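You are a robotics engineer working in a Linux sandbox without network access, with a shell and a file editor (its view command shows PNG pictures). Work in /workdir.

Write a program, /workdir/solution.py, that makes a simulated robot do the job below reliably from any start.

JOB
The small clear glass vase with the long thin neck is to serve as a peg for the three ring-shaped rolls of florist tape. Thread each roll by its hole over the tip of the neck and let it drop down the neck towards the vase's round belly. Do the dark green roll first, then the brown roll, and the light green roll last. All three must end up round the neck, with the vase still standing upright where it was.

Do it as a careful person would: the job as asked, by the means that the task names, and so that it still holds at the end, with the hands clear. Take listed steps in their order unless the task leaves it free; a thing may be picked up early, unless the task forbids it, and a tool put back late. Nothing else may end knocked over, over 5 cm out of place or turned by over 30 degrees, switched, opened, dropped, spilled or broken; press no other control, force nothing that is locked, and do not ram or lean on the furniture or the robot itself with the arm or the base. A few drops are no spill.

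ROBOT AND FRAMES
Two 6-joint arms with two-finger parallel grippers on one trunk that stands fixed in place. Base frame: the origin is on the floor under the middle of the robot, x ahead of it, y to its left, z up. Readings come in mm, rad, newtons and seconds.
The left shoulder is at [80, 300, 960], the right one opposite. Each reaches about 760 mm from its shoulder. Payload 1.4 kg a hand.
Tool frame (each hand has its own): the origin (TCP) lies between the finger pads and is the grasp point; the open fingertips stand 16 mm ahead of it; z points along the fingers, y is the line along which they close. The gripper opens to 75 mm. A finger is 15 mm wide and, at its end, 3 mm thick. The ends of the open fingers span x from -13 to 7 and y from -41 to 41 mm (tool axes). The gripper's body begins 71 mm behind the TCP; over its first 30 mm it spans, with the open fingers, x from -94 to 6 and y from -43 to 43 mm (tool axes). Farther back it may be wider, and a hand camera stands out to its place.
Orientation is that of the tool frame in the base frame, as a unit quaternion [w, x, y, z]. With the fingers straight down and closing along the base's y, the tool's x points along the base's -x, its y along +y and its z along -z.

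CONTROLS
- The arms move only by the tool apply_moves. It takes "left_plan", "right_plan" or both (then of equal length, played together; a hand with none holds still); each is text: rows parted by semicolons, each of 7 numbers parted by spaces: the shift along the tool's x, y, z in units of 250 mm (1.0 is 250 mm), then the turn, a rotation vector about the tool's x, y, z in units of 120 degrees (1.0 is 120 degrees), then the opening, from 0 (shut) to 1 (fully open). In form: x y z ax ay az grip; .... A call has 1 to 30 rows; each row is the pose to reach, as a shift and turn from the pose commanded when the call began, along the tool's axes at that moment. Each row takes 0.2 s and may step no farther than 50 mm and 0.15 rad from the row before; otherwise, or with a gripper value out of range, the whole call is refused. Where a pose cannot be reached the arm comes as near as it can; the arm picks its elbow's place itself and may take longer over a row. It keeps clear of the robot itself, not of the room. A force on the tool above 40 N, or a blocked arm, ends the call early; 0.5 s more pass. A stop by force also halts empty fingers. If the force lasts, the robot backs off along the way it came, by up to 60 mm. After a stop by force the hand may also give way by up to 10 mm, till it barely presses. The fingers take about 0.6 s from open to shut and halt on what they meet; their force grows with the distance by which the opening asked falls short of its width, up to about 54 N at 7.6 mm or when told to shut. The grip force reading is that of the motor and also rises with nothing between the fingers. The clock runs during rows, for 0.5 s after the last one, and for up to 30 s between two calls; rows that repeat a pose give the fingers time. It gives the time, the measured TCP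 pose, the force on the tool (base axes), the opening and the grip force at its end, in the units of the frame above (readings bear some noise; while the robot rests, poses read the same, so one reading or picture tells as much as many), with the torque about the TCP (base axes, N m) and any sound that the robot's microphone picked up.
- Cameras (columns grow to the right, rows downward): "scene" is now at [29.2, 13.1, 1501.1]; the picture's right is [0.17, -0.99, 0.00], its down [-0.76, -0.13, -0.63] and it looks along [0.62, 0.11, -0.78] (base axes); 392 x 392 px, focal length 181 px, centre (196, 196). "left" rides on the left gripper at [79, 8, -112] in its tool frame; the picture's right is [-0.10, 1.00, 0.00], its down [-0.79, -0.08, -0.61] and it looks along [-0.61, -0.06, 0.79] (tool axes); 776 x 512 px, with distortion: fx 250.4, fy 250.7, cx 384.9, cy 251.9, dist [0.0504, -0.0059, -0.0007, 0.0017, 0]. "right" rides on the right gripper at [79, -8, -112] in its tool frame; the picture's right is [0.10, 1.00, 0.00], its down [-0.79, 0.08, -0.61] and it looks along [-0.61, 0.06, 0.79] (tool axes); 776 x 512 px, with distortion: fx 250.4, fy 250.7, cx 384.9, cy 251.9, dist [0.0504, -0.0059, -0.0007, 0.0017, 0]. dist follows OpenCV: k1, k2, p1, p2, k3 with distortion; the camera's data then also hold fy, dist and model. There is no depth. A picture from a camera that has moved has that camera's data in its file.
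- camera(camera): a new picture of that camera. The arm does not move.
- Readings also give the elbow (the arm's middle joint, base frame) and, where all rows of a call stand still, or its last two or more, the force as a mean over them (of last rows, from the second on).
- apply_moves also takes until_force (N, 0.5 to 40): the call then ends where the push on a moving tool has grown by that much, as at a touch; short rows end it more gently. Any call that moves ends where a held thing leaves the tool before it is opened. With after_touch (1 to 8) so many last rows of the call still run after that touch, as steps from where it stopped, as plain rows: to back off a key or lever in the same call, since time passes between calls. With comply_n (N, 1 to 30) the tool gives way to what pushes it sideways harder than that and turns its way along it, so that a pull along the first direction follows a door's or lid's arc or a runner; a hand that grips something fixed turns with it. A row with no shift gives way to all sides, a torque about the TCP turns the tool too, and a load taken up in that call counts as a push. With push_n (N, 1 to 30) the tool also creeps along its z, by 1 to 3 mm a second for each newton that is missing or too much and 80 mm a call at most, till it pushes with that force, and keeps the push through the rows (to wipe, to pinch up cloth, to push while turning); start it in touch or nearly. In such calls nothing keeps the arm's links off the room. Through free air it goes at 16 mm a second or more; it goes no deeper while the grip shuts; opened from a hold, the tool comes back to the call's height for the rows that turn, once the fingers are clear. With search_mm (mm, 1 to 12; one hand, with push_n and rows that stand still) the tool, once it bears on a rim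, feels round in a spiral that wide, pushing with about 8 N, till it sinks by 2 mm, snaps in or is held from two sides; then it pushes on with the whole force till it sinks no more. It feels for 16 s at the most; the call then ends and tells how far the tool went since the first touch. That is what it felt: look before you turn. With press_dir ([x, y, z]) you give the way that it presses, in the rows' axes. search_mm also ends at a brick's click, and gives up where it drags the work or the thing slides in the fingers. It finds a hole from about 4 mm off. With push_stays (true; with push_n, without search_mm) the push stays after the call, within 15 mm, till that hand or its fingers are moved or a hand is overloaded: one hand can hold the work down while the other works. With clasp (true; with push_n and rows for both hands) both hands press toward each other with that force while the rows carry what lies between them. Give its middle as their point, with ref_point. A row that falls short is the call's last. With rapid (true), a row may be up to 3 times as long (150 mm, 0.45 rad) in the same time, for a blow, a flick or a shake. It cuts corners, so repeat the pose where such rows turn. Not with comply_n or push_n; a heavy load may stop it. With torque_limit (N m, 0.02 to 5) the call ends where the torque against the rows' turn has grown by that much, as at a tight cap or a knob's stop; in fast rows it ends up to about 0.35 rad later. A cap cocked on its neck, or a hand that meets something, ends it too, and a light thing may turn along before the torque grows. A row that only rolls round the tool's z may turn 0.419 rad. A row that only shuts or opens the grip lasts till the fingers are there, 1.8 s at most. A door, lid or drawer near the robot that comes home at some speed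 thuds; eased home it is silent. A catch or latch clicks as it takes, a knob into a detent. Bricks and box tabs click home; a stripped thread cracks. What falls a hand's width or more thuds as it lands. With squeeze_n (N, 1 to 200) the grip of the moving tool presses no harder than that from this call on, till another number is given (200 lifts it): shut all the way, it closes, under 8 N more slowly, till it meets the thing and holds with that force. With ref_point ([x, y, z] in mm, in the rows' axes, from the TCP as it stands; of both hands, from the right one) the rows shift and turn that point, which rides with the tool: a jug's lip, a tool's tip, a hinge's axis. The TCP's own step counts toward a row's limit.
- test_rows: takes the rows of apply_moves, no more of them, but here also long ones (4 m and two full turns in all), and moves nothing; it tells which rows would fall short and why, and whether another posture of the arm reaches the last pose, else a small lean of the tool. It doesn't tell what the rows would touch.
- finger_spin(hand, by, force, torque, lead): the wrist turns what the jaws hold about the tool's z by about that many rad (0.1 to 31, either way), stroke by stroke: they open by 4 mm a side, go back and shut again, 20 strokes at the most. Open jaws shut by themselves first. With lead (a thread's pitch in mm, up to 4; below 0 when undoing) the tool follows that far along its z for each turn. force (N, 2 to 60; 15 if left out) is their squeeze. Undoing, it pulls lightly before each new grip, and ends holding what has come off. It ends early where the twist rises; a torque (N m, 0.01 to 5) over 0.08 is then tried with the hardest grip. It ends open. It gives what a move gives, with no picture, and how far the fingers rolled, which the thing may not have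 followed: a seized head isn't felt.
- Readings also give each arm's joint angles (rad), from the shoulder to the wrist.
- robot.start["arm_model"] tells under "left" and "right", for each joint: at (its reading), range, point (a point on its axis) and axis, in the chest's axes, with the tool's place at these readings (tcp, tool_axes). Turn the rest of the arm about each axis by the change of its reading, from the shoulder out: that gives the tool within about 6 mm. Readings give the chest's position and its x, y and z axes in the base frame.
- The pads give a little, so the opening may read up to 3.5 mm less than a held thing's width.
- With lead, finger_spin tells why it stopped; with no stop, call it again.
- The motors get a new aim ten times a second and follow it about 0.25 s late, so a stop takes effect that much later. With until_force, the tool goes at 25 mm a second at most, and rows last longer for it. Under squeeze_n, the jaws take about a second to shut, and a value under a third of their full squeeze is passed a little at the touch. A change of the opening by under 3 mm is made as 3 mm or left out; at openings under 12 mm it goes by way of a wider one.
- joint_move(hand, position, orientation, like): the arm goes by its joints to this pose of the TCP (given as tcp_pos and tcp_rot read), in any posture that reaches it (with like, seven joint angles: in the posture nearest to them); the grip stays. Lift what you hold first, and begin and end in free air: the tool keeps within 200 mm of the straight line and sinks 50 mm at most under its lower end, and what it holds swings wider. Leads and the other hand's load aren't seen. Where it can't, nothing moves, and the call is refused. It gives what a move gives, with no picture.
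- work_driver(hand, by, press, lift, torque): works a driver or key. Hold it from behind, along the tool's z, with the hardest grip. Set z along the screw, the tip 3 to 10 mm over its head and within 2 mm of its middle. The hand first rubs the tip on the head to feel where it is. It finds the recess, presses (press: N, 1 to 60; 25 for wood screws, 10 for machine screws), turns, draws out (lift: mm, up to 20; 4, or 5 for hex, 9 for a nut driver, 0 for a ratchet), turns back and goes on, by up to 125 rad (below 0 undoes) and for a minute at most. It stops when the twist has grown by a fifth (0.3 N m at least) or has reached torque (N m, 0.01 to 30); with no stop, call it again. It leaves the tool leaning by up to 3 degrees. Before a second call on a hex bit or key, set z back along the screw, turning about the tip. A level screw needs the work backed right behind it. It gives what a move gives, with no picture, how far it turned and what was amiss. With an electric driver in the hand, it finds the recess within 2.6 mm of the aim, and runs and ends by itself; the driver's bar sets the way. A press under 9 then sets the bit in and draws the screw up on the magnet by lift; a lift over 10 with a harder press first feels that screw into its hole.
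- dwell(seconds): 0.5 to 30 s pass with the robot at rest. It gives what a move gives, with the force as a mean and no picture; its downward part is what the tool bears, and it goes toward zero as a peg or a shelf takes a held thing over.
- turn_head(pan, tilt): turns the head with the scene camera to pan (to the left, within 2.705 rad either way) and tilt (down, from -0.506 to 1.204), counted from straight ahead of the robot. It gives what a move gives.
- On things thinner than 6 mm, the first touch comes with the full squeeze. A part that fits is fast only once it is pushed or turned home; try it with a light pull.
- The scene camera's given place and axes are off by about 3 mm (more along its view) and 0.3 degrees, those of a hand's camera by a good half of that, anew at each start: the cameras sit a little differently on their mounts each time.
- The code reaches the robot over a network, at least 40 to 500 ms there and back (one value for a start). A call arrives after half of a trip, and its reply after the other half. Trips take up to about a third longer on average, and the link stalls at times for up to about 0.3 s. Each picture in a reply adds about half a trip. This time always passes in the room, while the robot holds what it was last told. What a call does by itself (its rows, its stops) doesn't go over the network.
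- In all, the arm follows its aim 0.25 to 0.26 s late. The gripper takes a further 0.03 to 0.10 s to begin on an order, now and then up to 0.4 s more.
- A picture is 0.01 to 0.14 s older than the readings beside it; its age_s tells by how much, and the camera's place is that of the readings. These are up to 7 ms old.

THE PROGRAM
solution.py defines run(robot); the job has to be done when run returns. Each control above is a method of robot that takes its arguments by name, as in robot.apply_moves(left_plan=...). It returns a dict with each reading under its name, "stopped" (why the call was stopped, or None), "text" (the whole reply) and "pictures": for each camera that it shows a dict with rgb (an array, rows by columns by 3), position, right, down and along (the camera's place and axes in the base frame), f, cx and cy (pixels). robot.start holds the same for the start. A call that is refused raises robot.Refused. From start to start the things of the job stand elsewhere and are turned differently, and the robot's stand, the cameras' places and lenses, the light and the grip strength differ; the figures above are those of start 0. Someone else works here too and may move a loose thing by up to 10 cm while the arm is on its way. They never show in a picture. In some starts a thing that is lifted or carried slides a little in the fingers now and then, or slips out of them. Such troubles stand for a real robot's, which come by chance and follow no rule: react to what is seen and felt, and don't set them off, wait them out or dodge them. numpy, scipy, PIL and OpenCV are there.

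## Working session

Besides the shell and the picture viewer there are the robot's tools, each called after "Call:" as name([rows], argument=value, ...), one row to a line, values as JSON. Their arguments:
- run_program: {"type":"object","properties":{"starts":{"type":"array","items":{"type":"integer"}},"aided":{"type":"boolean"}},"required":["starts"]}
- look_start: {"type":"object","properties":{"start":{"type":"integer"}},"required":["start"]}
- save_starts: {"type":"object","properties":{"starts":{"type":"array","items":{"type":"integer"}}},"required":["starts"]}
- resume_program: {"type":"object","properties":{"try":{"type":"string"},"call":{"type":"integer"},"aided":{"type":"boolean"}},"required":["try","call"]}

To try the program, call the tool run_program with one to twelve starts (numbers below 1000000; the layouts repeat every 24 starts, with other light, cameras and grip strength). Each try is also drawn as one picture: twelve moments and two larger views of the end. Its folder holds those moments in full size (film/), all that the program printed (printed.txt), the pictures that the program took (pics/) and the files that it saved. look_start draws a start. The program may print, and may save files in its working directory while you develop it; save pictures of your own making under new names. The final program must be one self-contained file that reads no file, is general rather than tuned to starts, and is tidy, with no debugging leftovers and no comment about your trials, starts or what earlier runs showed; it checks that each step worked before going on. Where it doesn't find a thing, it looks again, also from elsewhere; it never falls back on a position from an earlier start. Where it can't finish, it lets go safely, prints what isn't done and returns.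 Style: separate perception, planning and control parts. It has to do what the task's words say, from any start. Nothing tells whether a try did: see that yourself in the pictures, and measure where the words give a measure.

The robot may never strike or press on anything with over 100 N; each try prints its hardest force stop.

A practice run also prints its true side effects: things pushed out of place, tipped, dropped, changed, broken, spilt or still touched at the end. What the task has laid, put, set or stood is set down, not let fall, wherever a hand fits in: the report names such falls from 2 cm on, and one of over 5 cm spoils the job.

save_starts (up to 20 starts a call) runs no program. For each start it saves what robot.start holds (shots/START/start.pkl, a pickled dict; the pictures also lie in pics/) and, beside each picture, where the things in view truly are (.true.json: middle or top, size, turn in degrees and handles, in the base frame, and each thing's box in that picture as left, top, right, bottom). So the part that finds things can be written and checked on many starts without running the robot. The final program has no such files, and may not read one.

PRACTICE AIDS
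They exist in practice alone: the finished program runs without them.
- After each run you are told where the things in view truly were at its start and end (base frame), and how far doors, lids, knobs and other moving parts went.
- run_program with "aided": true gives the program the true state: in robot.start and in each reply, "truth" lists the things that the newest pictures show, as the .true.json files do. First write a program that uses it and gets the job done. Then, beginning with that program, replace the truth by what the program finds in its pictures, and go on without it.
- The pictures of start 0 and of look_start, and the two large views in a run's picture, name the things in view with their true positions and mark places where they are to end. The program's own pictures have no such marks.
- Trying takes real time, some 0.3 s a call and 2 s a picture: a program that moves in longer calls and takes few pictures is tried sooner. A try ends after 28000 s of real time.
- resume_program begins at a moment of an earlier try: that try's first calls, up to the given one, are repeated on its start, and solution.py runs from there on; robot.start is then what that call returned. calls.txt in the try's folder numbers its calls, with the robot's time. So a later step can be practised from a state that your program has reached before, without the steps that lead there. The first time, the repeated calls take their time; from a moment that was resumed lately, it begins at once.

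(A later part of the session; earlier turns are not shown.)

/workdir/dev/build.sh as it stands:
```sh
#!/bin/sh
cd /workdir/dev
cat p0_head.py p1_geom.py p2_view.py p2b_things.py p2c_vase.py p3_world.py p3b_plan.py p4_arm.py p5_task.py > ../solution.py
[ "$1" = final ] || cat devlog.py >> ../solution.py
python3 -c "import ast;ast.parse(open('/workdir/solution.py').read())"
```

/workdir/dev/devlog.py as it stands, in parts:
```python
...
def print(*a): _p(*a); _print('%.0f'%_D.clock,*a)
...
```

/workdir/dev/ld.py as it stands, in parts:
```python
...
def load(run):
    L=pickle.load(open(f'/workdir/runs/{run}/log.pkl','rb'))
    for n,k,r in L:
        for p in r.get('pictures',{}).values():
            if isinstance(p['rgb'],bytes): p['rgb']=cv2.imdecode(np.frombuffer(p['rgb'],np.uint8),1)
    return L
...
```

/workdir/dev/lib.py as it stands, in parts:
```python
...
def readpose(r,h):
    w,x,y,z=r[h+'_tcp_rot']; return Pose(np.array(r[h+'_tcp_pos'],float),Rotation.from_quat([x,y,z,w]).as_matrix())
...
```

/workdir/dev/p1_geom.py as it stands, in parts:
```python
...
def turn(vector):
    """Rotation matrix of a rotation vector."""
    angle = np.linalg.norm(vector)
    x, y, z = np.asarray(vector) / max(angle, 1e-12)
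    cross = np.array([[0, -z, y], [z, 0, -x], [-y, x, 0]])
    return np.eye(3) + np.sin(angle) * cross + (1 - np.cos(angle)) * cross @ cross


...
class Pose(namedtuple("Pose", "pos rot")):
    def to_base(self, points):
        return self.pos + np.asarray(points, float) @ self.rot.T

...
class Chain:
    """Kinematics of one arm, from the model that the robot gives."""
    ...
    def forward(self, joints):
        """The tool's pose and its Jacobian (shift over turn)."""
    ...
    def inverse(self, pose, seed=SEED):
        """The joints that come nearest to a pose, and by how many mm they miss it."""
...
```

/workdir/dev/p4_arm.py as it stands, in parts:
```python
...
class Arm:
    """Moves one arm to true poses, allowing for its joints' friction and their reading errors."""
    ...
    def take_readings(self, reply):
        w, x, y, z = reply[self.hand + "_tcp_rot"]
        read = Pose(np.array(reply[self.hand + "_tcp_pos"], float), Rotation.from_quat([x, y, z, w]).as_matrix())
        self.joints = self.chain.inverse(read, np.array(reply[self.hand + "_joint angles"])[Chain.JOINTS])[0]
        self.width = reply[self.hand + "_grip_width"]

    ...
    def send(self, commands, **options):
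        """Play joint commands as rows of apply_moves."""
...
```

Call:
run_program(starts=[1], aided=true)

```text
start 1: the program crashed; ended at 232 s after 145 calls; force stops 0; side effects: none; picture: runs/008_start1/film.png
truly, at the start (base frame, mm): dark green florist tape middle [499.0, -50.0, 766.0], turned -163.0 degrees; bud vase middle [661.0, 79.0, 835.0], turned 176.0 degrees; florist tape middle [485.0, 78.0, 766.0], turned 144.0 degrees; light green florist tape middle [572.0, 225.0, 766.0], turned -16.0 degrees; glue gun cord middle [718.0, -424.0, 768.0]
truly, at the end (base frame, mm): dark green florist tape middle [661.0, 80.0, 837.0], turned -147.0 degrees; bud vase middle [661.0, 79.0, 835.0], turned 176.0 degrees; florist tape middle [661.0, 79.0, 849.0], turned 153.0 degrees; light green florist tape middle [572.0, 225.0, 766.0], turned -16.0 degrees; glue gun switch middle [773.0, -122.0, 797.0], turned to -12.0 degrees (shut -12.0, open 12.0); bamboo skewer middle [813.0, 57.0, 761.0], turned -129.0 degrees; glue gun middle [813.0, -138.0, 821.0], turned -90.0 degrees; glue gun trigger middle [830.0, -138.0, 795.0], turned to -0.0 degrees (shut 0.0, open 18.0); crepe petal middle [837.0, 136.0, 761.0], its own corners [[824.0, 161.0, 762.0], [818.0, 121.0, 762.0], [853.0, 117.0, 762.0], [855.0, 158.0, 762.0]], 100% lying open; crepe petal middle [667.0, 382.0, 761.0], its own corners [[641.0, 371.0, 762.0], [681.0, 361.0, 762.0], [687.0, 397.0, 762.0], [646.0, 402.0, 761.0]], 100% lying open; wire stand middle [883.0, -138.0, 766.0], turned to 0.1 degrees (shut 0.0, open 95.0); crepe petal middle [779.0, 378.0, 762.0], its own corners [[760.0, 357.0, 762.0], [800.0, 365.0, 761.0], [791.0, 399.0, 761.0], [752.0,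 387.0, 762.0]], 100% lying open; crepe petal middle [678.0, 442.0, 762.0], its own corners [[658.0, 422.0, 762.0], [698.0, 428.0, 761.0], [691.0, 462.0, 761.0], [652.0, 453.0, 762.0]], 100% lying open; magenta paper flower middle [1006.0, 26.0, 793.0], turned -90.0 degrees; pink paper flower middle [1025.0, 89.0, 792.0], turned -90.0 degrees; crepe petal middle [792.0, 444.0, 761.0], its own corners [[765.0, 436.0, 762.0], [803.0, 422.0, 762.0], [814.0, 456.0, 762.0], [774.0, 466.0, 762.0]], 100% lying open
truly, parts that move: glue gun trigger turns from 0 (shut) to 18 (open) degrees: -0 at the start, -0 to -0 on the way, -0 at the end; glue gun switch turns from -12 (shut) to 12 (open) degrees: -12 at the start, -12 to -12 on the way, -12 at the end; wire stand turns from 0 (shut) to 95 (open) degrees: 0.1 at the start, 0.1 to 0.1 on the way, 0.1 at the end; pliers handle turns from 0 (shut) to 24 (open) degrees: 12 at the start, 12 to 12 on the way, 12 at the end
232 Starting over with the brown roll: the brown roll isn't seen round the neck.
Traceback (most recent call last):
  File "solution.py", line 1101, in run
    try: _run(L)
         ~~~~^^^
  File "solution.py", line 1047, in run
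    Job(robot).do()
    ~~~~~~~~~~~~~^^
  File "solution.py", line 1031, in do
    self.attempt(name)
    ~~~~~~~~~~~~^^^^^^
  File "solution.py", line 1014, in attempt
    self.thread(arm, name, held)
    ~~~~~~~~~~~^^^^^^^^^^^^^^^^^
  File "solution.py", line 970, in thread
    raise StepFailed(f"the {name} roll isn't seen round the neck")
<run_path>.StepFailed: the brown roll isn't seen round the neck
```

```bash
cd /workdir; cat runs/008_start1/trace.txt | cut -c1-170
```

```text
6.6 set_opening left (1.0,) 75.1 call 2
15.4 set_opening right (1.0,) 75.1 call 6
17.5 find_rolls True ('dark green', array([496., -50.])) ('light green', array([570., 226.])) ('brown', array([482.,  80.]))
21.9   fit 0 sight left brown sup 0.58 d [ 3.7 -2.9 -2.3] n [0.2 0.8] err [ 0.7 -0.9 -2.3]
21.9   fit 1 sight left light green sup 0.68 d [-5.2  3.9  2. ] n [0.4 0. ] err [-7.2  4.9  2. ]
21.9   fit 2 sight left dark green sup 0.52 d [ 4.1 -1.  -0.9] n [0.1 0.2] err [ 1.1 -1.  -0.9]
24.7   fit 3 sight left brown sup 0.56 d [ 0.6 -0.1  0.3] n [-0.   0.4] err [-1.2  0.7  0.3]
24.7   fit 4 sight left dark green sup 0.53 d [ 1.8 -0.9 -0.6] n [0.1 0.5] err [ 0.1 -0.9 -0.6]
24.7   fit 5 sight left light green sup 0.65 d [-1.2  0.3  0.9] n [0.5 0.1] err [-4.1  2.1  0.9]
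32.6   fit 6 sight right dark green sup 0.64 d [ 4.9 -0.9 -2.9] n [-0.5  0.1] err [ 4.  -0.9 -2.9]
32.6   fit 7 sight right brown sup 0.60 d [ 2.8  4.7 -5.6] n [ 0.3 -0.7] err [ 1.2  5.7 -5.6]
32.6   fit 8 sight right light green sup 0.27 d [ 0.2  0.2 -3. ] n [ 0.2 -0.5] err [-2.1  2.2 -3. ]
35.3   fit 9 sight right dark green sup 0.62 d [ 1.4 -2.1  3.6] n [-0.4  0.1] err [ 1.1 -1.9  3.6]
35.3   fit 10 sight right brown sup 0.59 d [2.4 0.5 0.1] n [-0.1 -0.1] err [0.9 1.9 0.1]
35.3   fit 11 sight right light green sup 0.68 d [ 3.9 -0.5 -0.5] n [-0.1 -0.2] err [ 1.7  1.5 -0.5]
45.7   fit 12 sight left vase sup 0.68 d [-1.  -6.9 -2.8] n [0.3 0.6] err [ 1.  -4.9 -2.8]
56.3   fit 13 sight right vase sup 0.41 d [-7.5  5.   2.5] n [ 0.9 -0.2] err [-5.9  2.4  2.5]
62.5 choose_hand dark green left 50 None
68.9   fit 14 sight left dark green sup 0.47 d [ 2.3 -1.2  3.4] n [0.1 0.5] err [ 3.  -0.6  3.4]
73.8 settle left miss [ 3.7 -0.3  1.6] [-0.3 -0.4  0.4] F [-3.6, 2.9, -1.0] call 31
73.8   fit 15 sight left dark green sup 0.37 d [ 2.9 -1.9  3.9] n [-0.1  0.6] err [ 4.4 -1.7  3.9]
78.8 settle left miss [-0.3 -1.3 -0.1] [-0.5 -0.3 -0. ] F [-4.3, 4.9, 3.5] call 35
81.1 set_opening left (0.0,) 66.8 call 36
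85.2   fit 16 held_roll left dark green sup 0.59 d [-1.6  1.3 -0.4] n [ 1.2 -0.7] err [ 1.6 -0.2  3. ]
85.2 held_roll [4.4 0.  9.3] pitch 51.6
94.7   fit 17 sight right vase sup 0.50 d [0.9 6.1 2.9] n [-0.5 -0.8] err [1.3 5.  2.9]
94.7   fit 18 sight left vase sup 0.60 d [ 3.6 -1.6 -1.4] n [-0.2  0. ] err [ 4.1 -1.2 -1.4]
94.7   fit 19 held_roll left dark green sup 0.48 d [-1.2  0.4  0.3] n [ 5.5 -2.4] err [ 1.  -0.8  1.8]
94.7 held_roll [ 5.  -0.1  8.1] pitch 51.6
103.0 settle left miss [-0.1 -0.  -0.8] [0.1 0.2 0.2] F [-4.1, 2.2, -2.4] call 49
103.0   fit 20 held_roll left dark green sup 0.60 d [ 0.5 -0.2  0. ] n [ 0.2 -0.2] err [ 1.3 -1.6  2.1]
103.0 held_roll [ 4.7 -0.   8.5] pitch 51.6
103.0   fit 21 offset_from_lip left vase sup 0.67 d [-2.7  0.6  2.4] n [ 0.5 -0.2] err [ 1.3 -0.7  1.2]
103.0   fit 22 offset_from_lip right dark green sup 0.63 d [ 2.8 -1.6 -1.5] n [-0.3  0.9] err [1.4 2.9 3.6]
103.0   fit 23 offset_from_lip right vase sup 0.50 d [ 0.9  0.6 -0.4] n [-0.2 -0. ] err [2.2 5.3 1.4]
103.0 offset_from_lip [ 3.3 -1.  27.2] true [ 3.  0. 26.]
108.3 settle left miss [ 0.7  0.  -2.4] [0.2 0.1 0.2] F [8.3, -1.4, 0.8] call 54
108.3   fit 24 held_roll left dark green sup 0.59 d [ 0.1 -0.  -0. ] n [ 0.  -0.3] err [ 0.7 -1.7  2.5]
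108.3 held_roll [ 4.6 -0.1  8.6] pitch 51.6
108.3   fit 25 offset_from_lip left vase sup 0.66 d [-0.5 -0.1  1.4] n [ 0.4 -0. ] err [ 0.6 -0.7  2.3]
108.3   fit 26 offset_from_lip right dark green sup 0.64 d [ 0.4  1.  -0.4] n [-0.3  0.7] err [1.4 4.6 2.9]
108.3   fit 27 offset_from_lip right vase sup 0.51 d [ 1.1  0.8 -0.5] n [-0.3 -0.1] err [2.3 5.4 1.4]
108.3 offset_from_lip [ 0.8  0.3 26.7] true [ 1.  1. 26.]
113.6 settle left miss [0.  0.4 1.2] [ 0.  -0.  -0.2] F [6.8, -1.4, 0.1] call 59
113.6   fit 28 held_roll left dark green sup 0.60 d [ 0. -0. -0.] n [-0.1 -0. ] err [ 2.  -0.6  3. ]
113.6 held_roll [ 4.6 -0.   8.6] pitch 51.5
113.6   fit 29 offset_from_lip left vase sup 0.66 d [-0.9  1.1  1.1] n [ 0.4 -0. ] err [0.  0.1 2.9]
113.6   fit 30 offset_from_lip right dark green sup 0.54 d [-0.5 -0.8  0.4] n [-0.9  0.5] err [1.8 4.2 3.4]
113.6   fit 31 offset_from_lip right vase sup 0.55 d [ 1.1  0.3 -0.1] n [-0.2 -0.1] err [2.3 5.  1.7]
113.6 offset_from_lip [-0.2 -0.1 15.8] true [-1.  0. 15.]
119.1 settle left miss [ 1.6 -0.5  3. ] [-0.3 -0.4  0.1] F [-5.1, 1.7, -0.6] call 64
119.1   fit 32 held_roll left dark green sup 0.57 d [-0.1  0.   0.1] n [-0.4  0.2] err [ 1.7 -1.   2.3]
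119.1 held_roll [ 4.6 -0.1  8.5] pitch 51.5
119.1   fit 33 offset_from_lip left vase sup 0.62 d [ 1.8 -0.7 -1.2] n [-0.1  0.3] err [ 3.  -1.2  1. ]
119.1   fit 34 offset_from_lip right dark green sup 0.56 d [ 0.1 -0.2  1.7] n [-1.3  0.5] err [1.9 4.  3.7]
119.1   fit 35 offset_from_lip right vase sup 0.47 d [ 1.2  0.7 -1. ] n [-0.4 -0.3] err [2.4 5.3 0.8]
119.1 offset_from_lip [ 1.4 -0.4 -3.6] true [ 1.  0. -5.]
125.5 settle left miss [1.2 0.1 3.8] [ 0.1 -0.   0.2] F [-2.9, 0.7, -2.2] call 69
125.5   fit 36 held_roll left dark green sup 0.51 d [-0.4  0.2 -0.1] n [ 0.1 -0.1] err [ 2.1 -1.3  2.5]
125.5 held_roll [ 4.9 -0.1  8.2] pitch 51.7
125.5   fit 37 offset_from_lip left vase sup 0.53 d [ 2.  -0.9  2.3] n [-0.4  0.2] err [ 3.3 -1.4  3.2]
125.5   fit 38 offset_from_lip right dark green sup 0.43 d [-0.6 -0.4 -1.1] n [-1.2 -0.6] err [1.5 3.7 2.4]
125.5   fit 39 offset_from_lip right vase sup 0.32 d [ 1.4  0.1 -0.1] n [-0.2 -0. ] err [2.6 4.8 1.7]
125.5 offset_from_lip [  0.3   0.6 -57. ] true [  0.   1. -57.]
128.5 set_opening left (1.0,) 75.1 call 72
131.4   fit 40 sight right vase sup 0.30 d [0.9 3.3 2.5] n [-0.4 -0.5] err [1.9 3.  2.5]
131.4   fit 41 is_on_neck right dark green sup 0.63 d [-0.3  0.8  2.1] n [-0.1  2.8] err [1.5 2.6 2. ]
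144.6 find_rolls True ('light green', array([570., 226.])) ('brown', array([482.,  80.]))
144.6 choose_hand brown left 50 None
151.3   fit 42 sight left brown sup 0.44 d [ 6.9 -3.3 -1. ] n [0.2 0. ] err [ 3.9 -1.3 -1. ]
156.3 settle left miss [-2.6  0.9 -3. ] [ 0.1  0.6 -0.2] F [-1.4, 0.2, 3.6] call 85
156.3   fit 43 sight left brown sup 0.38 d [ 2.3 -1.6 -0.7] n [-0.1  0.2] err [ 5.2 -2.1 -0.7]
159.5 settle left miss [-0.5 -0.4  0.1] [-0.1  0.1 -0.6] F [4.0, -1.5, -1.9] call 88
159.5   fit 44 sight left brown sup 0.37 d [ 1.6 -0.7  0.1] n [-0.1  0. ] err [ 5.2 -1.6  0.1]
163.2 settle left miss [0.1 0.6 0.4] [-0.2 -0.3  0.1] F [1.3, -1.0, 1.9] call 91
165.5 set_opening left (0.0,) 66.2 call 92
169.5   fit 45 held_roll left brown sup 0.58 d [-1.1  0.5 -0.4] n [ 0.9 -0.4] err [2.7 2.9 1.8]
169.5 held_roll [ 3.9 -0.   9.9] pitch 51.6
179.0   fit 46 sight right vase sup 0.31 d [1.1 3.7 0.8] n [-0.1 -0.4] err [1.6 4.4 0.8]
179.0   fit 47 sight left vase sup 0.35 d [ 3.8  0.8 -1.5] n [-0.6  0.3] err [ 4.5  1.9 -1.5]
179.0   fit 48 held_roll left brown sup 0.50 d [-0.6  0.3  0.1] n [ 5.3 -2.3] err [1.9 1.3 2.7]
179.0 held_roll [4.3 0.1 9.4] pitch 51.5
187.6 settle left miss [-1.6  0.7 -2.2] [0.2 0.4 0. ] F [-5.3, 2.6, -0.6] call 105
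187.6   fit 49 held_roll left brown sup 0.59 d [ 0.4 -0.3  0. ] n [ 0.7 -0.2] err [1.  0.7 2.6]
187.6 held_roll [4.  0.  9.8] pitch 51.7
187.6   fit 50 offset_from_lip left vase sup 0.46 d [-0.7 -1.7  3.1] n [-0.   0.1] err [ 3.6 -0.3  1.9]
187.6   fit 51 offset_from_lip right brown sup 0.62 d [ 2.9  1.5 -2.2] n [-0.1  1. ] err [1.2 5.  2.3]
187.6   fit 52 offset_from_lip right vase sup 0.32 d [ 0.7  0.6 -0.2] n [-0.1 -0. ] err [2.3 4.8 0.4]
187.6 offset_from_lip [ 0.8  1.5 25. ] true [ 2.  1. 24.]
192.8 settle left miss [ 1.9 -1.8  5.9] [-0.4 -0.7 -0.1] F [-0.3, 0.9, -1.8] call 110
192.8   fit 53 held_roll left brown sup 0.60 d [ 0.1  0.  -0. ] n [-0.5  0.4] err [ 1.2 -0.7  2.6]
192.8 held_roll [3.9 0.1 9.8] pitch 51.7
192.8   fit 54 offset_from_lip left vase sup 0.46 d [ 1.2 -2.1  1.1] n [-0.2 -0. ] err [ 3.4 -1.9  2.8]
192.8   fit 55 offset_from_lip right brown sup 0.60 d [0.7 0.4 0.3] n [-1.4  1. ] err [1.4 3.7 1.9]
192.8   fit 56 offset_from_lip right vase sup 0.31 d [ 0.5  0.5 -0.4] n [-0.1 -0. ] err [2.1 4.7 0.2]
192.8 offset_from_lip [ 2.7 -0.5 20.1] true [ 3. -1. 20.]
197.9 settle left miss [-2.9  0.6 -5.5] [ 0.3  0.8 -0.1] F [0.6, -0.5, -1.6] call 115
197.9   fit 57 held_roll left brown sup 0.57 d [-0.5  0.   0.1] n [ 1.2 -0.3] err [ 1.  -0.6  3. ]
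197.9 held_roll [ 4.2 -0.1  9.4] pitch 51.9
197.9   fit 58 offset_from_lip left vase sup 0.39 d [ 2.5  0.2 -1.8] n [-0.1  0.2] err [ 4.  -1.   0.7]
197.9   fit 59 offset_from_lip right brown sup 0.49 d [ 0.4 -2.3  1.1] n [-0.1  0.6] err [1.4 2.5 2.3]
197.9   fit 60 offset_from_lip right vase sup 0.32 d [ 1.1  1.1 -2. ] n [-0.2 -0.3] err [ 2.7  5.4 -1.4]
197.9 offset_from_lip [-3.2 -0.7 10.6] true [-3.  0.  9.]
202.9 settle left miss [0.4 1.5 1.4] [0.  0.1 0.3] F [-5.7, 0.1, -1.3] call 120
202.9   fit 61 held_roll left brown sup 0.59 d [ 0.5 -0.1 -0.1] n [ 0.3 -0. ] err [2.2 1.5 2.6]
202.9 held_roll [3.9 0.  9.9] pitch 51.7
202.9   fit 62 offset_from_lip left vase sup 0.42 d [4.3 1.3 0.8] n [-0.4  0.6] err [5.5 1.4 2.2]
202.9   fit 63 offset_from_lip right brown sup 0.53 d [-1.1 -2.2  0. ] n [-0.6  0.9] err [1.5 3.5 1.9]
202.9   fit 64 offset_from_lip right vase sup 0.34 d [ 0.4 -0.1 -0.3] n [-0.   0.1] err [2.  4.2 0.4]
202.9 offset_from_lip [-0.7 -0.7 15.6] true [ 0.  0. 15.]
208.5 settle left miss [1.3 0.2 1.2] [ 0.1 -0.4  0.5] F [-2.8, 0.8, -2.1] call 125
208.5   fit 65 held_roll left brown sup 0.59 d [-0.2  0.1  0.2] n [-0.5 -0. ] err [2.1 0.5 2.5]
208.5 held_roll [3.9 0.  9.6] pitch 51.4
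208.5   fit 66 offset_from_lip left vase sup 0.45 d [ 0.4 -1.1  1. ] n [0.3 0.2] err [3.3 1.1 3.1]
208.5   fit 67 offset_from_lip right brown sup 0.49 d [ 0.6  0.4 -0. ] n [-0.8  1.1] err [1.4 2.9 1. ]
208.5   fit 68 offset_from_lip right vase sup 0.28 d [ 1.1 -0.  -1.6] n [ 0.1 -0.4] err [ 2.7  4.2 -0.9]
208.5 offset_from_lip [ 1.8  1.  -7.2] true [ 2.  2. -7.]
213.7 settle left miss [ 3.2 -2.4  9.3] [-0.3 -1.   0.1] F [12.1, -3.9, 1.0] call 130
213.7   fit 69 held_roll left brown sup 0.60 d [-0.1 -0.  -0.2] n [-0.8  0.3] err [ 0.6 -1.   2.9]
213.7 held_roll [ 4.1 -0.   9.6] pitch 51.7
213.7   fit 70 offset_from_lip left vase sup 0.41 d [-3.1 -1.8  4.9] n [ 0.2 -0.4] err [-0.7 -0.3  7.6]
213.7   fit 71 offset_from_lip right brown sup 0.46 d [-0.6 -2.9  4.2] n [-4.6 -2.2] err [-0.7 -1.1  5. ]
213.7   fit 72 offset_from_lip right vase sup 0.27 d [ 0.8 -0.  -0.3] n [0.1 0.1] err [2.4 4.2 0.3]
213.7 offset_from_lip [ 5.5  0.3 -0.5] true [5. 0. 1.]
219.1 settle left miss [-0.5  0.  -2.1] [ 0.2 -0.1  0.1] F [7.1, -2.2, -0.1] call 135
219.1   fit 73 held_roll left brown sup 0.51 d [ 0.6 -0.1  0.3] n [-0.7  0.1] err [ 1.3 -1.3  3.7]
219.1 held_roll [3.4 0.1 9.9] pitch 50.8
219.1   fit 74 offset_from_lip left vase sup 0.45 d [ 1.5 -0.  -1.1] n [0.  0.1] err [ 1.6 -1.3  3.3]
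219.1   fit 75 offset_from_lip right brown sup 0.50 d [-1.3 -0.5  1.6] n [-0.9  1.3] err [1.5 3.6 1.5]
219.1   fit 76 offset_from_lip right vase sup 0.26 d [ 1.5 -0.4 -1. ] n [ 0.3 -0.3] err [ 3.1  3.8 -0.3]
219.1 offset_from_lip [-0.9 -0.1 -8.5] true [-1.  0. -9.]
225.1 settle left miss [-0.1 -1.2 -0.1] [ 0.  -0.1  0.1] F [-10.7, 4.9, -0.7] call 140
225.1   fit 77 held_roll left brown sup 0.43 d [-0.6  0.1 -0.4] n [-0.1 -0.1] err [ 1.5 -2.2  1.7]
225.1 held_roll [ 4.2 -0.   9.7] pitch 51.5
225.1   fit 78 offset_from_lip left vase sup 0.47 d [ 0.8 -1.2 -0.3] n [-0.1  0. ] err [ 2.1 -2.4  2.9]
225.1   fit 79 offset_from_lip right brown sup 0.43 d [-0.2 -0.   1.3] n [-2.  -0.5] err [1.7 3.1 0.5]
225.1   fit 80 offset_from_lip right vase sup 0.26 d [ 0.9 -0.6  0.1] n [0.2 0.1] err [2.5 3.6 0.7]
225.1 offset_from_lip [ -0.7  -0.2 -46.8] true [ -1.   0. -46.]
228.6 set_opening left (1.0,) 75.1 call 143
231.5   fit 81 sight right vase sup 0.24 d [0.9 1.8 0.5] n [-0.  -0.3] err [1.9 2.9 0.5]
231.5 Starting over with the brown roll: the brown roll isn't seen round the neck.
```

View /workdir/runs/008_start1/film.png

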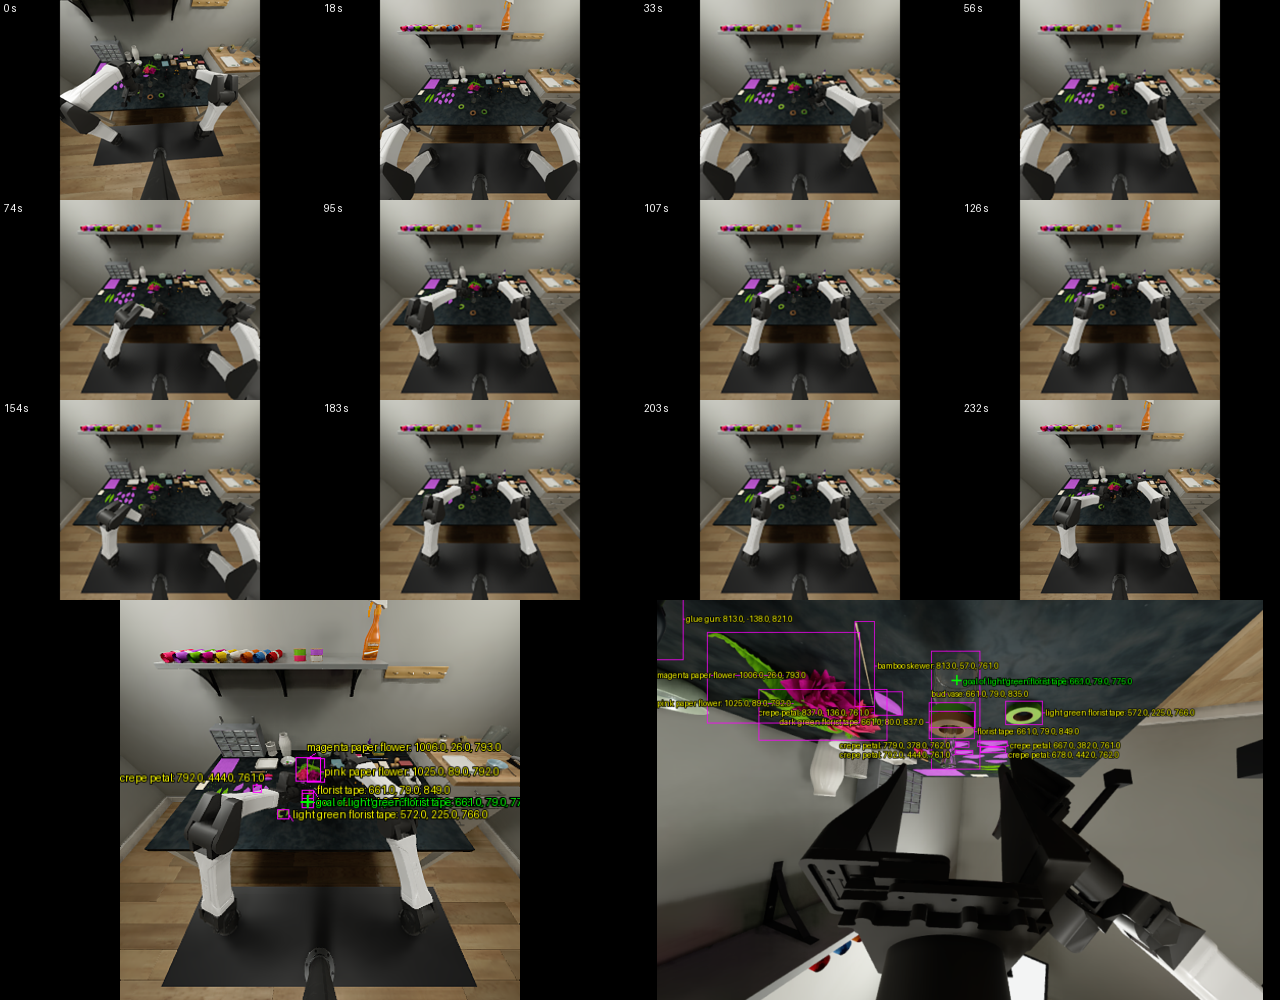

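```bash
cd /workdir/dev; cat > j1.py <<'E'
from lib import *
import sys
def jlog(run,h):
    L=load(run); st=L[0][2]; C=Chain(st,h)
    rd=lambda r:C.inverse(readpose(r,h),np.array(r[h+'_joint angles'])[Chain.JOINTS])[0]
    cmd=rd(st); out=[]
    for i,(n,k,r) in enumerate(L):
        if n=='apply_moves' and h+'_plan' in k:
            rows=k[h+'_plan'].split(';'); x=np.array(rows[-1].split(),float); o=C.forward(cmd)[0]
            cmd=C.inverse(Pose(o.to_base(x[:3]*250),o.rot@turn(x[3:6]*np.radians(120))),rd(r))[0]
            out.append((i,len(rows),cmd.copy(),rd(r),r))
            if r['stopped'] or 'out of reach' in r['text']: cmd=rd(r)
    return out
if __name__=='__main__':
    J=jlog(sys.argv[1],sys.argv[2])
    for a,b in zip(J,J[1:]):
        if int(sys.argv[3])<=b[0]<=int(sys.argv[4]): print('%3d %2d'%b[:2],'dc',np.array2string((b[2]-a[2])*1000,formatter={'float':'{:7.1f}'.format}),'dq',np.array2string((b[3]-a[3])*1000,formatter={'float':'{:7.1f}'.format}),'c-q',np.array2string((b[2]-b[3])*1000,formatter={'float':'{:6.1f}'.format}))
E
python3 j1.py 008_start1 left 25 140
```

```text
 26 17 dc [ 1246.1   879.2  -846.4   265.1  -128.8   -66.3] dq [ 1236.0   864.9  -811.4   231.2  -125.6   -60.1] c-q [   1.1   19.2  -30.1   17.2   -4.7   -6.1]
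 27  6 dc [    0.4   191.2   298.7  -481.5    12.4     1.0] dq [    2.1   204.4   258.0  -456.1     5.0    -1.6] c-q [  -0.5    5.9   10.6   -8.2    2.7   -3.5]
 29  4 dc [   -8.6   182.1   -50.4  -155.1    -1.1    11.0] dq [   -5.9   179.6   -25.8  -165.0     0.6     3.7] c-q [  -3.2    8.4  -14.0    1.7    1.0    3.9]
 30  2 dc [    8.4   -26.1    22.3    21.0   -10.7   -10.4] dq [    3.5    -1.6     4.9    13.7    -5.8    -7.8] c-q [   1.7  -16.0    3.5    9.0   -3.9    1.3]
 31  2 dc [   -7.3    -1.2   -22.1   -17.4    12.1    10.0] dq [   -3.8     0.6   -11.4    -8.2     7.0     9.1] c-q [  -1.8  -17.9   -7.2   -0.2    1.1    2.3]
 33  5 dc [    6.2   134.0  -158.0    66.3   -11.4    -0.2] dq [    3.3   101.7  -147.5    48.7    -9.6    -1.3] c-q [   1.1   14.4  -17.7   17.3   -0.6    3.4]
 34  2 dc [   -7.4     3.3    -3.4     2.1    13.4     1.0] dq [   -2.6     5.8   -18.2    15.2    11.8    -0.5] c-q [  -3.7   11.9   -2.9    4.1    1.0    4.9]
 35  2 dc [    7.0     0.5    26.9   -21.0   -12.5     0.8] dq [    3.0     1.7    18.4   -28.9    -7.2     5.0] c-q [   0.3   10.6    5.6   12.1   -4.3    0.7]
 36  5 dc [    0.0    -0.0     0.0    -0.0     0.0     0.0] dq [    0.2    -0.6     2.6    -5.4    -0.4     1.8] c-q [   0.2   11.3    3.0   17.4   -3.9   -1.1]
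 37  4 dc [   -0.0   -86.1   -22.1    66.1    -0.0    -0.0] dq [   -1.3   -54.3   -13.9    75.5    -0.6     0.3] c-q [   1.5  -20.6   -5.2    8.0   -3.2   -1.4]
 38  8 dc [   -0.0  -260.9  -335.8   599.7    -0.0    -0.0] dq [   -2.0  -271.4  -305.2   578.9    -3.7    -4.4] c-q [   3.4  -10.0  -35.8   28.8    0.5    3.0]
 40  6 dc [ -325.0   -97.8   122.2    77.4    11.5    -0.7] dq [ -317.9  -100.2    99.4    91.0    12.2     2.6] c-q [  -3.7   -7.7  -13.0   15.2   -0.2   -0.3]
 41  2 dc [    8.2    33.9    46.3   -75.0   -12.4   -10.6] dq [    4.3    11.6    27.2   -47.8    -1.7    -2.1] c-q [   0.3   14.6    6.1  -12.0  -10.9   -8.9]
 46  4 dc [   -9.1   260.7  -339.8   -44.4    -1.3    -0.8] dq [   -7.6   267.9  -326.9   -46.0    -7.8    -4.3] c-q [  -1.3    7.5   -6.8  -10.5   -4.4   -5.4]
 47  7 dc [    9.4   210.8  -330.5   134.6    12.5    11.5] dq [    5.5   198.1  -309.5   111.2     5.2     5.2] c-q [   2.5   20.2  -27.8   12.9    3.0    0.9]
 48  2 dc [   -7.5     4.8    -5.0     2.5    -0.2   -11.1] dq [   -4.8     7.0    -9.2     0.4    -4.3    -9.6] c-q [  -0.1   18.1  -23.6   14.9    7.1   -0.7]
 49  2 dc [    7.0     1.3    -3.2     2.1     0.1    13.7] dq [    4.9     7.5   -15.3    12.8     8.6    10.2] c-q [   2.0   11.8  -11.5    4.3   -1.4    2.8]
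 52  2 dc [   -0.4   -48.2    57.9   -29.9   -11.7   -11.0] dq [   -1.4   -15.7    52.6   -29.5   -14.5    -7.3] c-q [   3.1  -20.7   -6.2    3.9    1.4   -0.9]
 53  3 dc [    0.5    -5.0   -27.0    21.0    15.0    12.4] dq [    1.3    -2.3   -26.8    23.5     9.8     2.9] c-q [   2.2  -23.4   -6.4    1.3    6.6    8.6]
 54  2 dc [   -0.2    -4.4    27.0   -21.0     0.4     1.0] dq [    0.8    -2.6    11.6   -13.0     6.4     1.8] c-q [   1.1  -25.2    9.0   -6.7    0.6    7.8]
 57  3 dc [   -0.5    -3.3    58.0   -55.9    -9.6     0.5] dq [   -0.9    -6.7    54.6   -44.7    -5.7     4.3] c-q [   1.5  -21.7   12.4  -17.9   -3.2    3.9]
 58  2 dc [    0.4     0.3     2.4    -5.0    10.3   -10.1] dq [    0.3    -0.1     1.6    -2.4     3.3    -3.4] c-q [   1.6  -21.3   13.3  -20.5    3.8   -2.7]
 59  2 dc [    0.0     0.5     1.7    -4.2   -10.0    -0.5] dq [   -1.2    -0.7     0.7    -4.8    -5.6    -3.2] c-q [   2.8  -20.1   14.3  -19.9   -0.6   -0.0]
 62  4 dc [    0.2    32.3    75.1   -84.5    10.6     9.6] dq [    0.8     0.1    85.2   -94.5     7.8     7.4] c-q [   2.1   12.0    4.2  -10.0    2.2    2.2]
 63  2 dc [   -7.4     4.9   -26.3    20.1   -12.9   -12.6] dq [   -5.0     3.0    -6.4     2.5   -11.1    -8.8] c-q [  -0.3   14.0  -15.8    7.7    0.4   -1.7]
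 64  2 dc [    7.0     3.5    -1.2     2.8    12.7    11.7] dq [    3.8     7.0    -9.5     4.8     4.5     6.3] c-q [   2.9   10.5   -7.5    5.7    8.5    3.8]
 67  8 dc [    0.5    52.8   139.9  -182.6     0.8    -2.9] dq [    1.4    48.5   133.1  -171.0     6.3     1.5] c-q [   2.1   14.8   -0.7   -5.9    3.0   -0.6]
 68  2 dc [   -7.3     2.0   -26.8    18.3   -10.4   -10.8] dq [   -3.9     4.7    -8.7     3.0   -10.2    -8.2] c-q [  -1.3   12.1  -18.9    9.4    2.8   -3.3]
 69  2 dc [    7.0   -24.2    -1.4     0.9    12.3    11.9] dq [    3.2    -0.4   -18.5    17.4     9.0     5.5] c-q [   2.5  -11.8   -1.8   -7.0    6.1    3.1]
 72  5 dc [    0.0    -0.0     0.0    -0.0     0.0     0.0] dq [    0.6    -0.4     1.3    -3.0     2.5     3.8] c-q [   1.9  -11.4   -3.1   -4.1    3.6   -0.7]
 73 10 dc [   -0.1  -392.7   576.0  -178.8    -0.1    -0.1] dq [   -1.6  -388.3   565.6  -177.2    -2.1    -2.8] c-q [   3.4  -15.8    7.3   -5.7    5.7    2.1]
 76  4 dc [   -0.0   -93.4  -236.6   323.6    -0.0    -0.0] dq [    0.0   -88.9  -232.0   318.4    -0.6    -2.2] c-q [   3.4  -20.2    2.6   -0.6    6.3    4.3]
 77 15 dc [ -930.4  -967.4   995.1  -270.8   113.3    50.8] dq [ -921.6  -973.1   993.1  -274.5   122.8    53.9] c-q [  -5.4  -14.5    4.5    3.1   -3.2    1.1]
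 80 15 dc [ 1058.6   554.5  -465.8   209.1  -130.4   -63.0] dq [ 1048.4   541.9  -464.2   208.1  -135.3   -58.2] c-q [   4.8   -1.9    2.9    4.0    1.7   -3.7]
 81  6 dc [    1.3   244.7   325.7  -565.9    14.2    11.9] dq [   12.9   237.5   329.4  -564.8    19.5    10.8] c-q [  -6.9    5.3   -0.8    3.0   -3.6   -2.6]
 83  5 dc [  -12.9   262.0   -64.8  -217.3   -16.0   -14.2] dq [  -14.4   261.1   -58.4  -207.2   -12.9   -11.1] c-q [  -5.3    6.2   -7.2   -7.1   -6.7   -5.7]
 84  2 dc [    8.6     0.9    25.0    -1.0    10.4    11.7] dq [    1.2     0.5     6.0    -5.0     1.3     2.8] c-q [   2.1    6.6   11.8   -3.1    2.4    3.2]
 85  2 dc [    1.0     0.7    -0.1    17.4   -10.0     0.3] dq [    1.1     4.5     3.8     6.3    -5.2     0.5] c-q [   2.0    2.8    7.8    8.0   -2.5    3.0]
 87  2 dc [    0.9     2.4   -31.3     3.6     9.9     0.4] dq [    0.4     2.1   -22.7    10.3     5.6     1.2] c-q [   2.4    3.1   -0.8    1.3    1.8    2.2]
 88  2 dc [    0.4   -24.0    26.7   -20.2   -10.5   -10.1] dq [   -1.6    -2.1    10.1    -7.9   -13.0    -6.8] c-q [   4.4  -18.8   15.7  -11.0    4.3   -1.0]
 90  5 dc [    1.5   130.8  -152.0    38.5    14.2     9.3] dq [    3.1   105.9  -136.3    23.0    12.5     5.4] c-q [   2.9    6.1    0.0    4.5    6.0    2.8]
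 91  2 dc [  -10.2     0.6    25.0   -16.3   -10.7    -0.1] dq [   -2.7    -0.2    12.4   -11.6    -1.0     0.4] c-q [  -4.7    6.8   12.6   -0.3   -3.7    2.3]
 92  5 dc [    0.0    -0.0     0.0    -0.0     0.0     0.0] dq [   -2.1    -0.3     1.6    -2.3    -5.1     0.3] c-q [  -2.6    7.1   11.0    2.0    1.4    2.0]
 93  4 dc [   -0.0  -105.0   -23.4    88.9     0.0    -0.0] dq [   -1.3   -86.0     0.8    80.7     0.5     0.1] c-q [  -1.2  -12.0  -13.1   10.2    0.9    1.9]
 94  7 dc [    0.0  -361.4  -317.5   675.7     0.0    -0.0] dq [   -5.0  -354.4  -331.0   685.5    -3.8    -3.2] c-q [   3.8  -19.0    0.4    0.4    4.8    5.1]
 96  6 dc [ -127.2   240.5  -332.9   197.0    11.0     1.0] dq [ -119.9   217.1  -329.4   193.2    17.0     6.0] c-q [  -3.5    4.3   -3.1    4.3   -1.3    0.1]
 97  2 dc [    7.9     5.9    73.5   -73.8   -13.9   -11.4] dq [    1.2     5.3    55.3   -56.4   -12.9    -8.8] c-q [   3.2    4.9   15.1  -13.1   -2.2   -2.6]
102  4 dc [  -10.1   257.5  -339.3   -40.5    12.4    13.2] dq [   -5.3   258.3  -329.4   -41.1     7.0     8.9] c-q [  -1.6    4.2    5.1  -12.5    3.2    1.7]
103  7 dc [    2.7   210.5  -323.8   133.6    -1.8    -2.6] dq [    2.5   196.1  -299.1   115.6    -1.5    -0.5] c-q [  -1.5   18.6  -19.6    5.4    2.9   -0.3]
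104  2 dc [    0.2     5.0    -5.0     1.1    -0.3    -9.7] dq [   -0.3     0.3     2.4    -2.2     0.7    -2.8] c-q [  -1.0   23.4  -27.0    8.7    1.9   -7.2]
105  2 dc [    0.4     5.0    -5.0     2.2    -8.9    10.4] dq [    0.6    12.4   -16.2     8.2    -0.1     0.9] c-q [  -1.1   16.0  -15.8    2.7   -6.9    2.2]
108  3 dc [    8.3   -35.9    90.3   -76.5    12.0     1.9] dq [    4.4    -6.7    74.5   -63.2     2.0     1.6] c-q [   2.8  -13.2   -0.0  -10.6    3.1    2.6]
109  2 dc [   -7.7    -2.3   -26.5    16.3   -10.3     0.2] dq [   -3.8    -3.9    -2.7     1.4    -5.1     0.5] c-q [  -1.1  -11.5  -23.9    4.4   -2.1    2.2]
110  2 dc [    8.2    -0.4    -3.1   -16.1    10.0    -0.3] dq [    3.2    -3.0   -15.8    -3.9     1.7     0.8] c-q [   3.8   -8.9  -11.1   -7.8    6.2    1.1]
113  2 dc [    2.6    22.9    25.6    18.3     3.8     2.1] dq [    4.3     0.7    18.4     7.4     8.4     0.1] c-q [   2.1   13.3   -3.9    3.1    1.6    3.1]
114  2 dc [   -8.1     0.3   -27.0   -17.0   -11.6    -0.0] dq [   -4.8     4.9   -19.9    -6.5    -4.9     0.3] c-q [  -1.2    8.6  -11.0   -7.3   -5.1    2.9]
115  2 dc [    8.3   -24.1    27.0    18.3    10.9     0.4] dq [    3.2    -5.1    23.8     6.0     1.2    -0.1] c-q [   3.9  -10.3   -7.8    4.9    4.6    3.3]
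118  2 dc [   -9.7    -0.9   -20.2   -22.3   -11.6   -11.9] dq [   -4.9     0.1   -18.5   -10.8    -9.0    -6.9] c-q [  -0.9  -11.3   -9.4   -6.7    1.9   -1.6]
119  2 dc [    7.9    -0.1    27.1    17.8    13.8    12.9] dq [    3.6     0.1     3.7    19.4     8.1     3.5] c-q [   3.4  -11.4   14.0   -8.3    7.6    7.8]
120  2 dc [   -7.9    -0.0     3.9   -21.0    -0.5     1.1] dq [   -3.9     0.4    -0.8    -6.3     1.3     3.9] c-q [  -0.6  -11.9   18.7  -23.0    5.8    5.0]
123  4 dc [   -3.6    34.6    73.4   -84.4   -13.4   -13.7] dq [   -0.1     9.5    91.2  -100.6    -0.9    -1.8] c-q [  -4.1   13.2    0.9   -6.7   -6.6   -6.9]
124  2 dc [   -1.2    -0.2   -27.0    21.0    -2.2    -1.3] dq [   -2.6     2.0   -12.5    12.1    -8.4    -5.1] c-q [  -2.8   11.1  -13.5    2.2   -0.4   -3.1]
125  2 dc [    0.1   -24.0    -0.4   -16.3    12.0    11.2] dq [    1.6    -2.1    -1.5    -6.3    14.0     5.1] c-q [  -4.2  -10.8  -12.4   -7.8   -2.4    2.9]
128  2 dc [    0.2    -0.8     0.3    17.1   -13.8   -10.3] dq [    0.3     0.9    -4.2     4.8    -6.2    -3.3] c-q [  -4.4  -12.5   -8.0    4.5  -10.0   -4.1]
129  2 dc [   -0.1     0.1    21.3     1.1    -1.3    10.8] dq [   -1.7    -1.1    20.3     1.5    -8.6     1.4] c-q [  -2.7  -11.3   -6.9    4.1   -2.6    5.2]
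130  2 dc [    8.5    -0.6   -26.8     0.2    13.0     0.1] dq [    4.2    -1.5   -39.0     5.9     9.5     1.8] c-q [   1.5  -10.3    5.2   -1.5    0.9    3.5]
133  3 dc [    4.8    -6.2    31.2   -13.7     3.1     3.8] dq [    3.8    -3.1    40.5   -12.7     1.7     0.2] c-q [   2.6  -13.4   -4.1   -2.6    2.3    7.1]
134  2 dc [   -0.2    -1.2   -26.9    20.8    -0.3     1.0] dq [    0.2    -1.0   -21.4    21.3    -0.8     7.2] c-q [   2.2  -13.6   -9.6   -3.1    2.8    0.9]
135  2 dc [   -0.4    -0.7    26.1   -21.0     0.2   -12.6] dq [    1.2    -2.7    19.1   -21.3     5.5    -6.1] c-q [   0.6  -11.6   -2.6   -2.8   -2.5   -5.6]
138  6 dc [   -2.2    62.4    89.1  -127.0   -10.5     0.5] dq [   -0.9    41.5    69.9  -108.2    -7.5    -3.9] c-q [  -0.7    9.3   16.6  -21.6   -5.5   -1.2]
139  2 dc [   -5.5   -25.3     5.1    -5.0    11.0     9.6] dq [   -4.4    -4.5    30.4   -25.3     1.9     3.8] c-q [  -1.9  -11.6   -8.7   -1.3    3.7    4.5]
140  2 dc [    8.5    25.0   -27.0    21.0     0.2     0.3] dq [    6.0     3.3   -18.4    10.7     5.3     3.2] c-q [   0.6   10.1  -17.4    9.0   -1.4    1.6]
```

```bash
cd /workdir/dev; cat > e5.py <<'E'
def run(robot):
    import json
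    C=Chain(robot.start,'left'); a=Arm.__new__(Arm); a.robot=robot; a.hand='left'; a.chain=C; a.take_readings(robot.start); a.command=a.joints.copy(); a.opening=0.0
    out=[]
    def go(d,rows=1,hold=1,tag=''):
        c0=a.command.copy(); a.send([c0+np.array(d)/1000*(k+1)/rows for k in range(rows)]+[c0+np.array(d)/1000]*hold)
        r=robot.log[-1][2]; out.append((tag,list(d),list(np.array(r['left_joint angles'])[Chain.JOINTS]*1000),list(r['left_tcp_pos'])))
    Z=np.zeros(6); E=np.eye(6)
    go(-40*E[1],4)
    for i in range(4): go(Z,tag='hold')
    for j in (1,2,3):
        for d in [-5]*6+[5]*10+[-5]*4: go(d*E[j],tag='j%d'%j)
    for rows,hold in ((1,1),(1,4),(5,2)):
        for d in (26,-26,26,-26): go(d*E[2],rows,hold,tag='big%d%d'%(rows,hold))
    json.dump(out,open('out.json','w'))
E
cat p0_head.py p1_geom.py p2_view.py p2b_things.py p2c_vase.py p3_world.py p3b_plan.py p4_arm.py p5_task.py e5.py devlog.py > ../solution.py; sed -n 45,52p ../runs/008_start1/calls.txt | cut -c1-200
```

```text
45 96.3 s camera
46 98.2 s apply_moves
47 100.5 s apply_moves
48 101.8 s apply_moves
49 103.0 s apply_moves
50 103.4 s camera
51 104.0 s camera
52 105.5 s apply_moves
```

Call:
resume_program(try="008_start1", call=49)

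```text
start 1: the program ran to its end; ended at 211 s after 77 calls; force stops 0; side effects: tape is still touched; picture: runs/009_start1/film.png
truly, at the start (base frame, mm): dark green florist tape middle [499.0, -50.0, 766.0], turned -163.0 degrees; bud vase middle [661.0, 79.0, 835.0], turned 176.0 degrees; florist tape middle [485.0, 78.0, 766.0], turned 144.0 degrees; light green florist tape middle [572.0, 225.0, 766.0], turned -16.0 degrees; glue gun cord middle [718.0, -424.0, 768.0]
truly, at the end (base frame, mm): dark green florist tape middle [666.0, 76.0, 959.0], turned -145.0 degrees; bud vase middle [661.0, 79.0, 835.0], turned 176.0 degrees; florist tape middle [485.0, 78.0, 766.0], turned 144.0 degrees; light green florist tape middle [572.0, 225.0, 766.0], turned -16.0 degrees; bamboo skewer middle [813.0, 57.0, 761.0], turned -129.0 degrees; crepe petal middle [837.0, 136.0, 761.0], its own corners [[824.0, 161.0, 762.0], [818.0, 121.0, 762.0], [853.0, 117.0, 762.0], [855.0, 158.0, 762.0]], 100% lying open; glue gun middle [813.0, -138.0, 821.0], turned -90.0 degrees; magenta paper flower middle [1006.0, 26.0, 793.0], turned -90.0 degrees; pink paper flower middle [1025.0, 89.0, 792.0], turned -90.0 degrees; crepe petal middle [667.0, 382.0, 761.0], its own corners [[641.0, 371.0, 762.0], [681.0, 361.0, 762.0], [687.0, 397.0, 762.0], [646.0, 402.0, 761.0]], 100% lying open; crepe petal middle [779.0, 378.0, 762.0], its own corners [[760.0, 357.0, 762.0], [800.0, 365.0, 761.0], [791.0, 399.0, 761.0], [752.0, 387.0, 762.0]], 100% lying open; crepe petal middle [678.0, 442.0, 762.0], its own corners [[658.0, 422.0, 762.0], [698.0, 428.0, 761.0], [691.0, 462.0, 761.0], [652.0, 453.0, 762.0]], 100% lying open; glue gun cord middle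 [718.0, -424.0, 768.0]; crepe petal middle [792.0, 444.0, 761.0], its own corners [[765.0, 436.0, 762.0], [803.0, 422.0, 762.0], [814.0, 456.0, 762.0], [774.0, 466.0, 762.0]], 100% lying open; paper bud middle [884.0, 476.0, 767.0], turned -88.0 degrees
```

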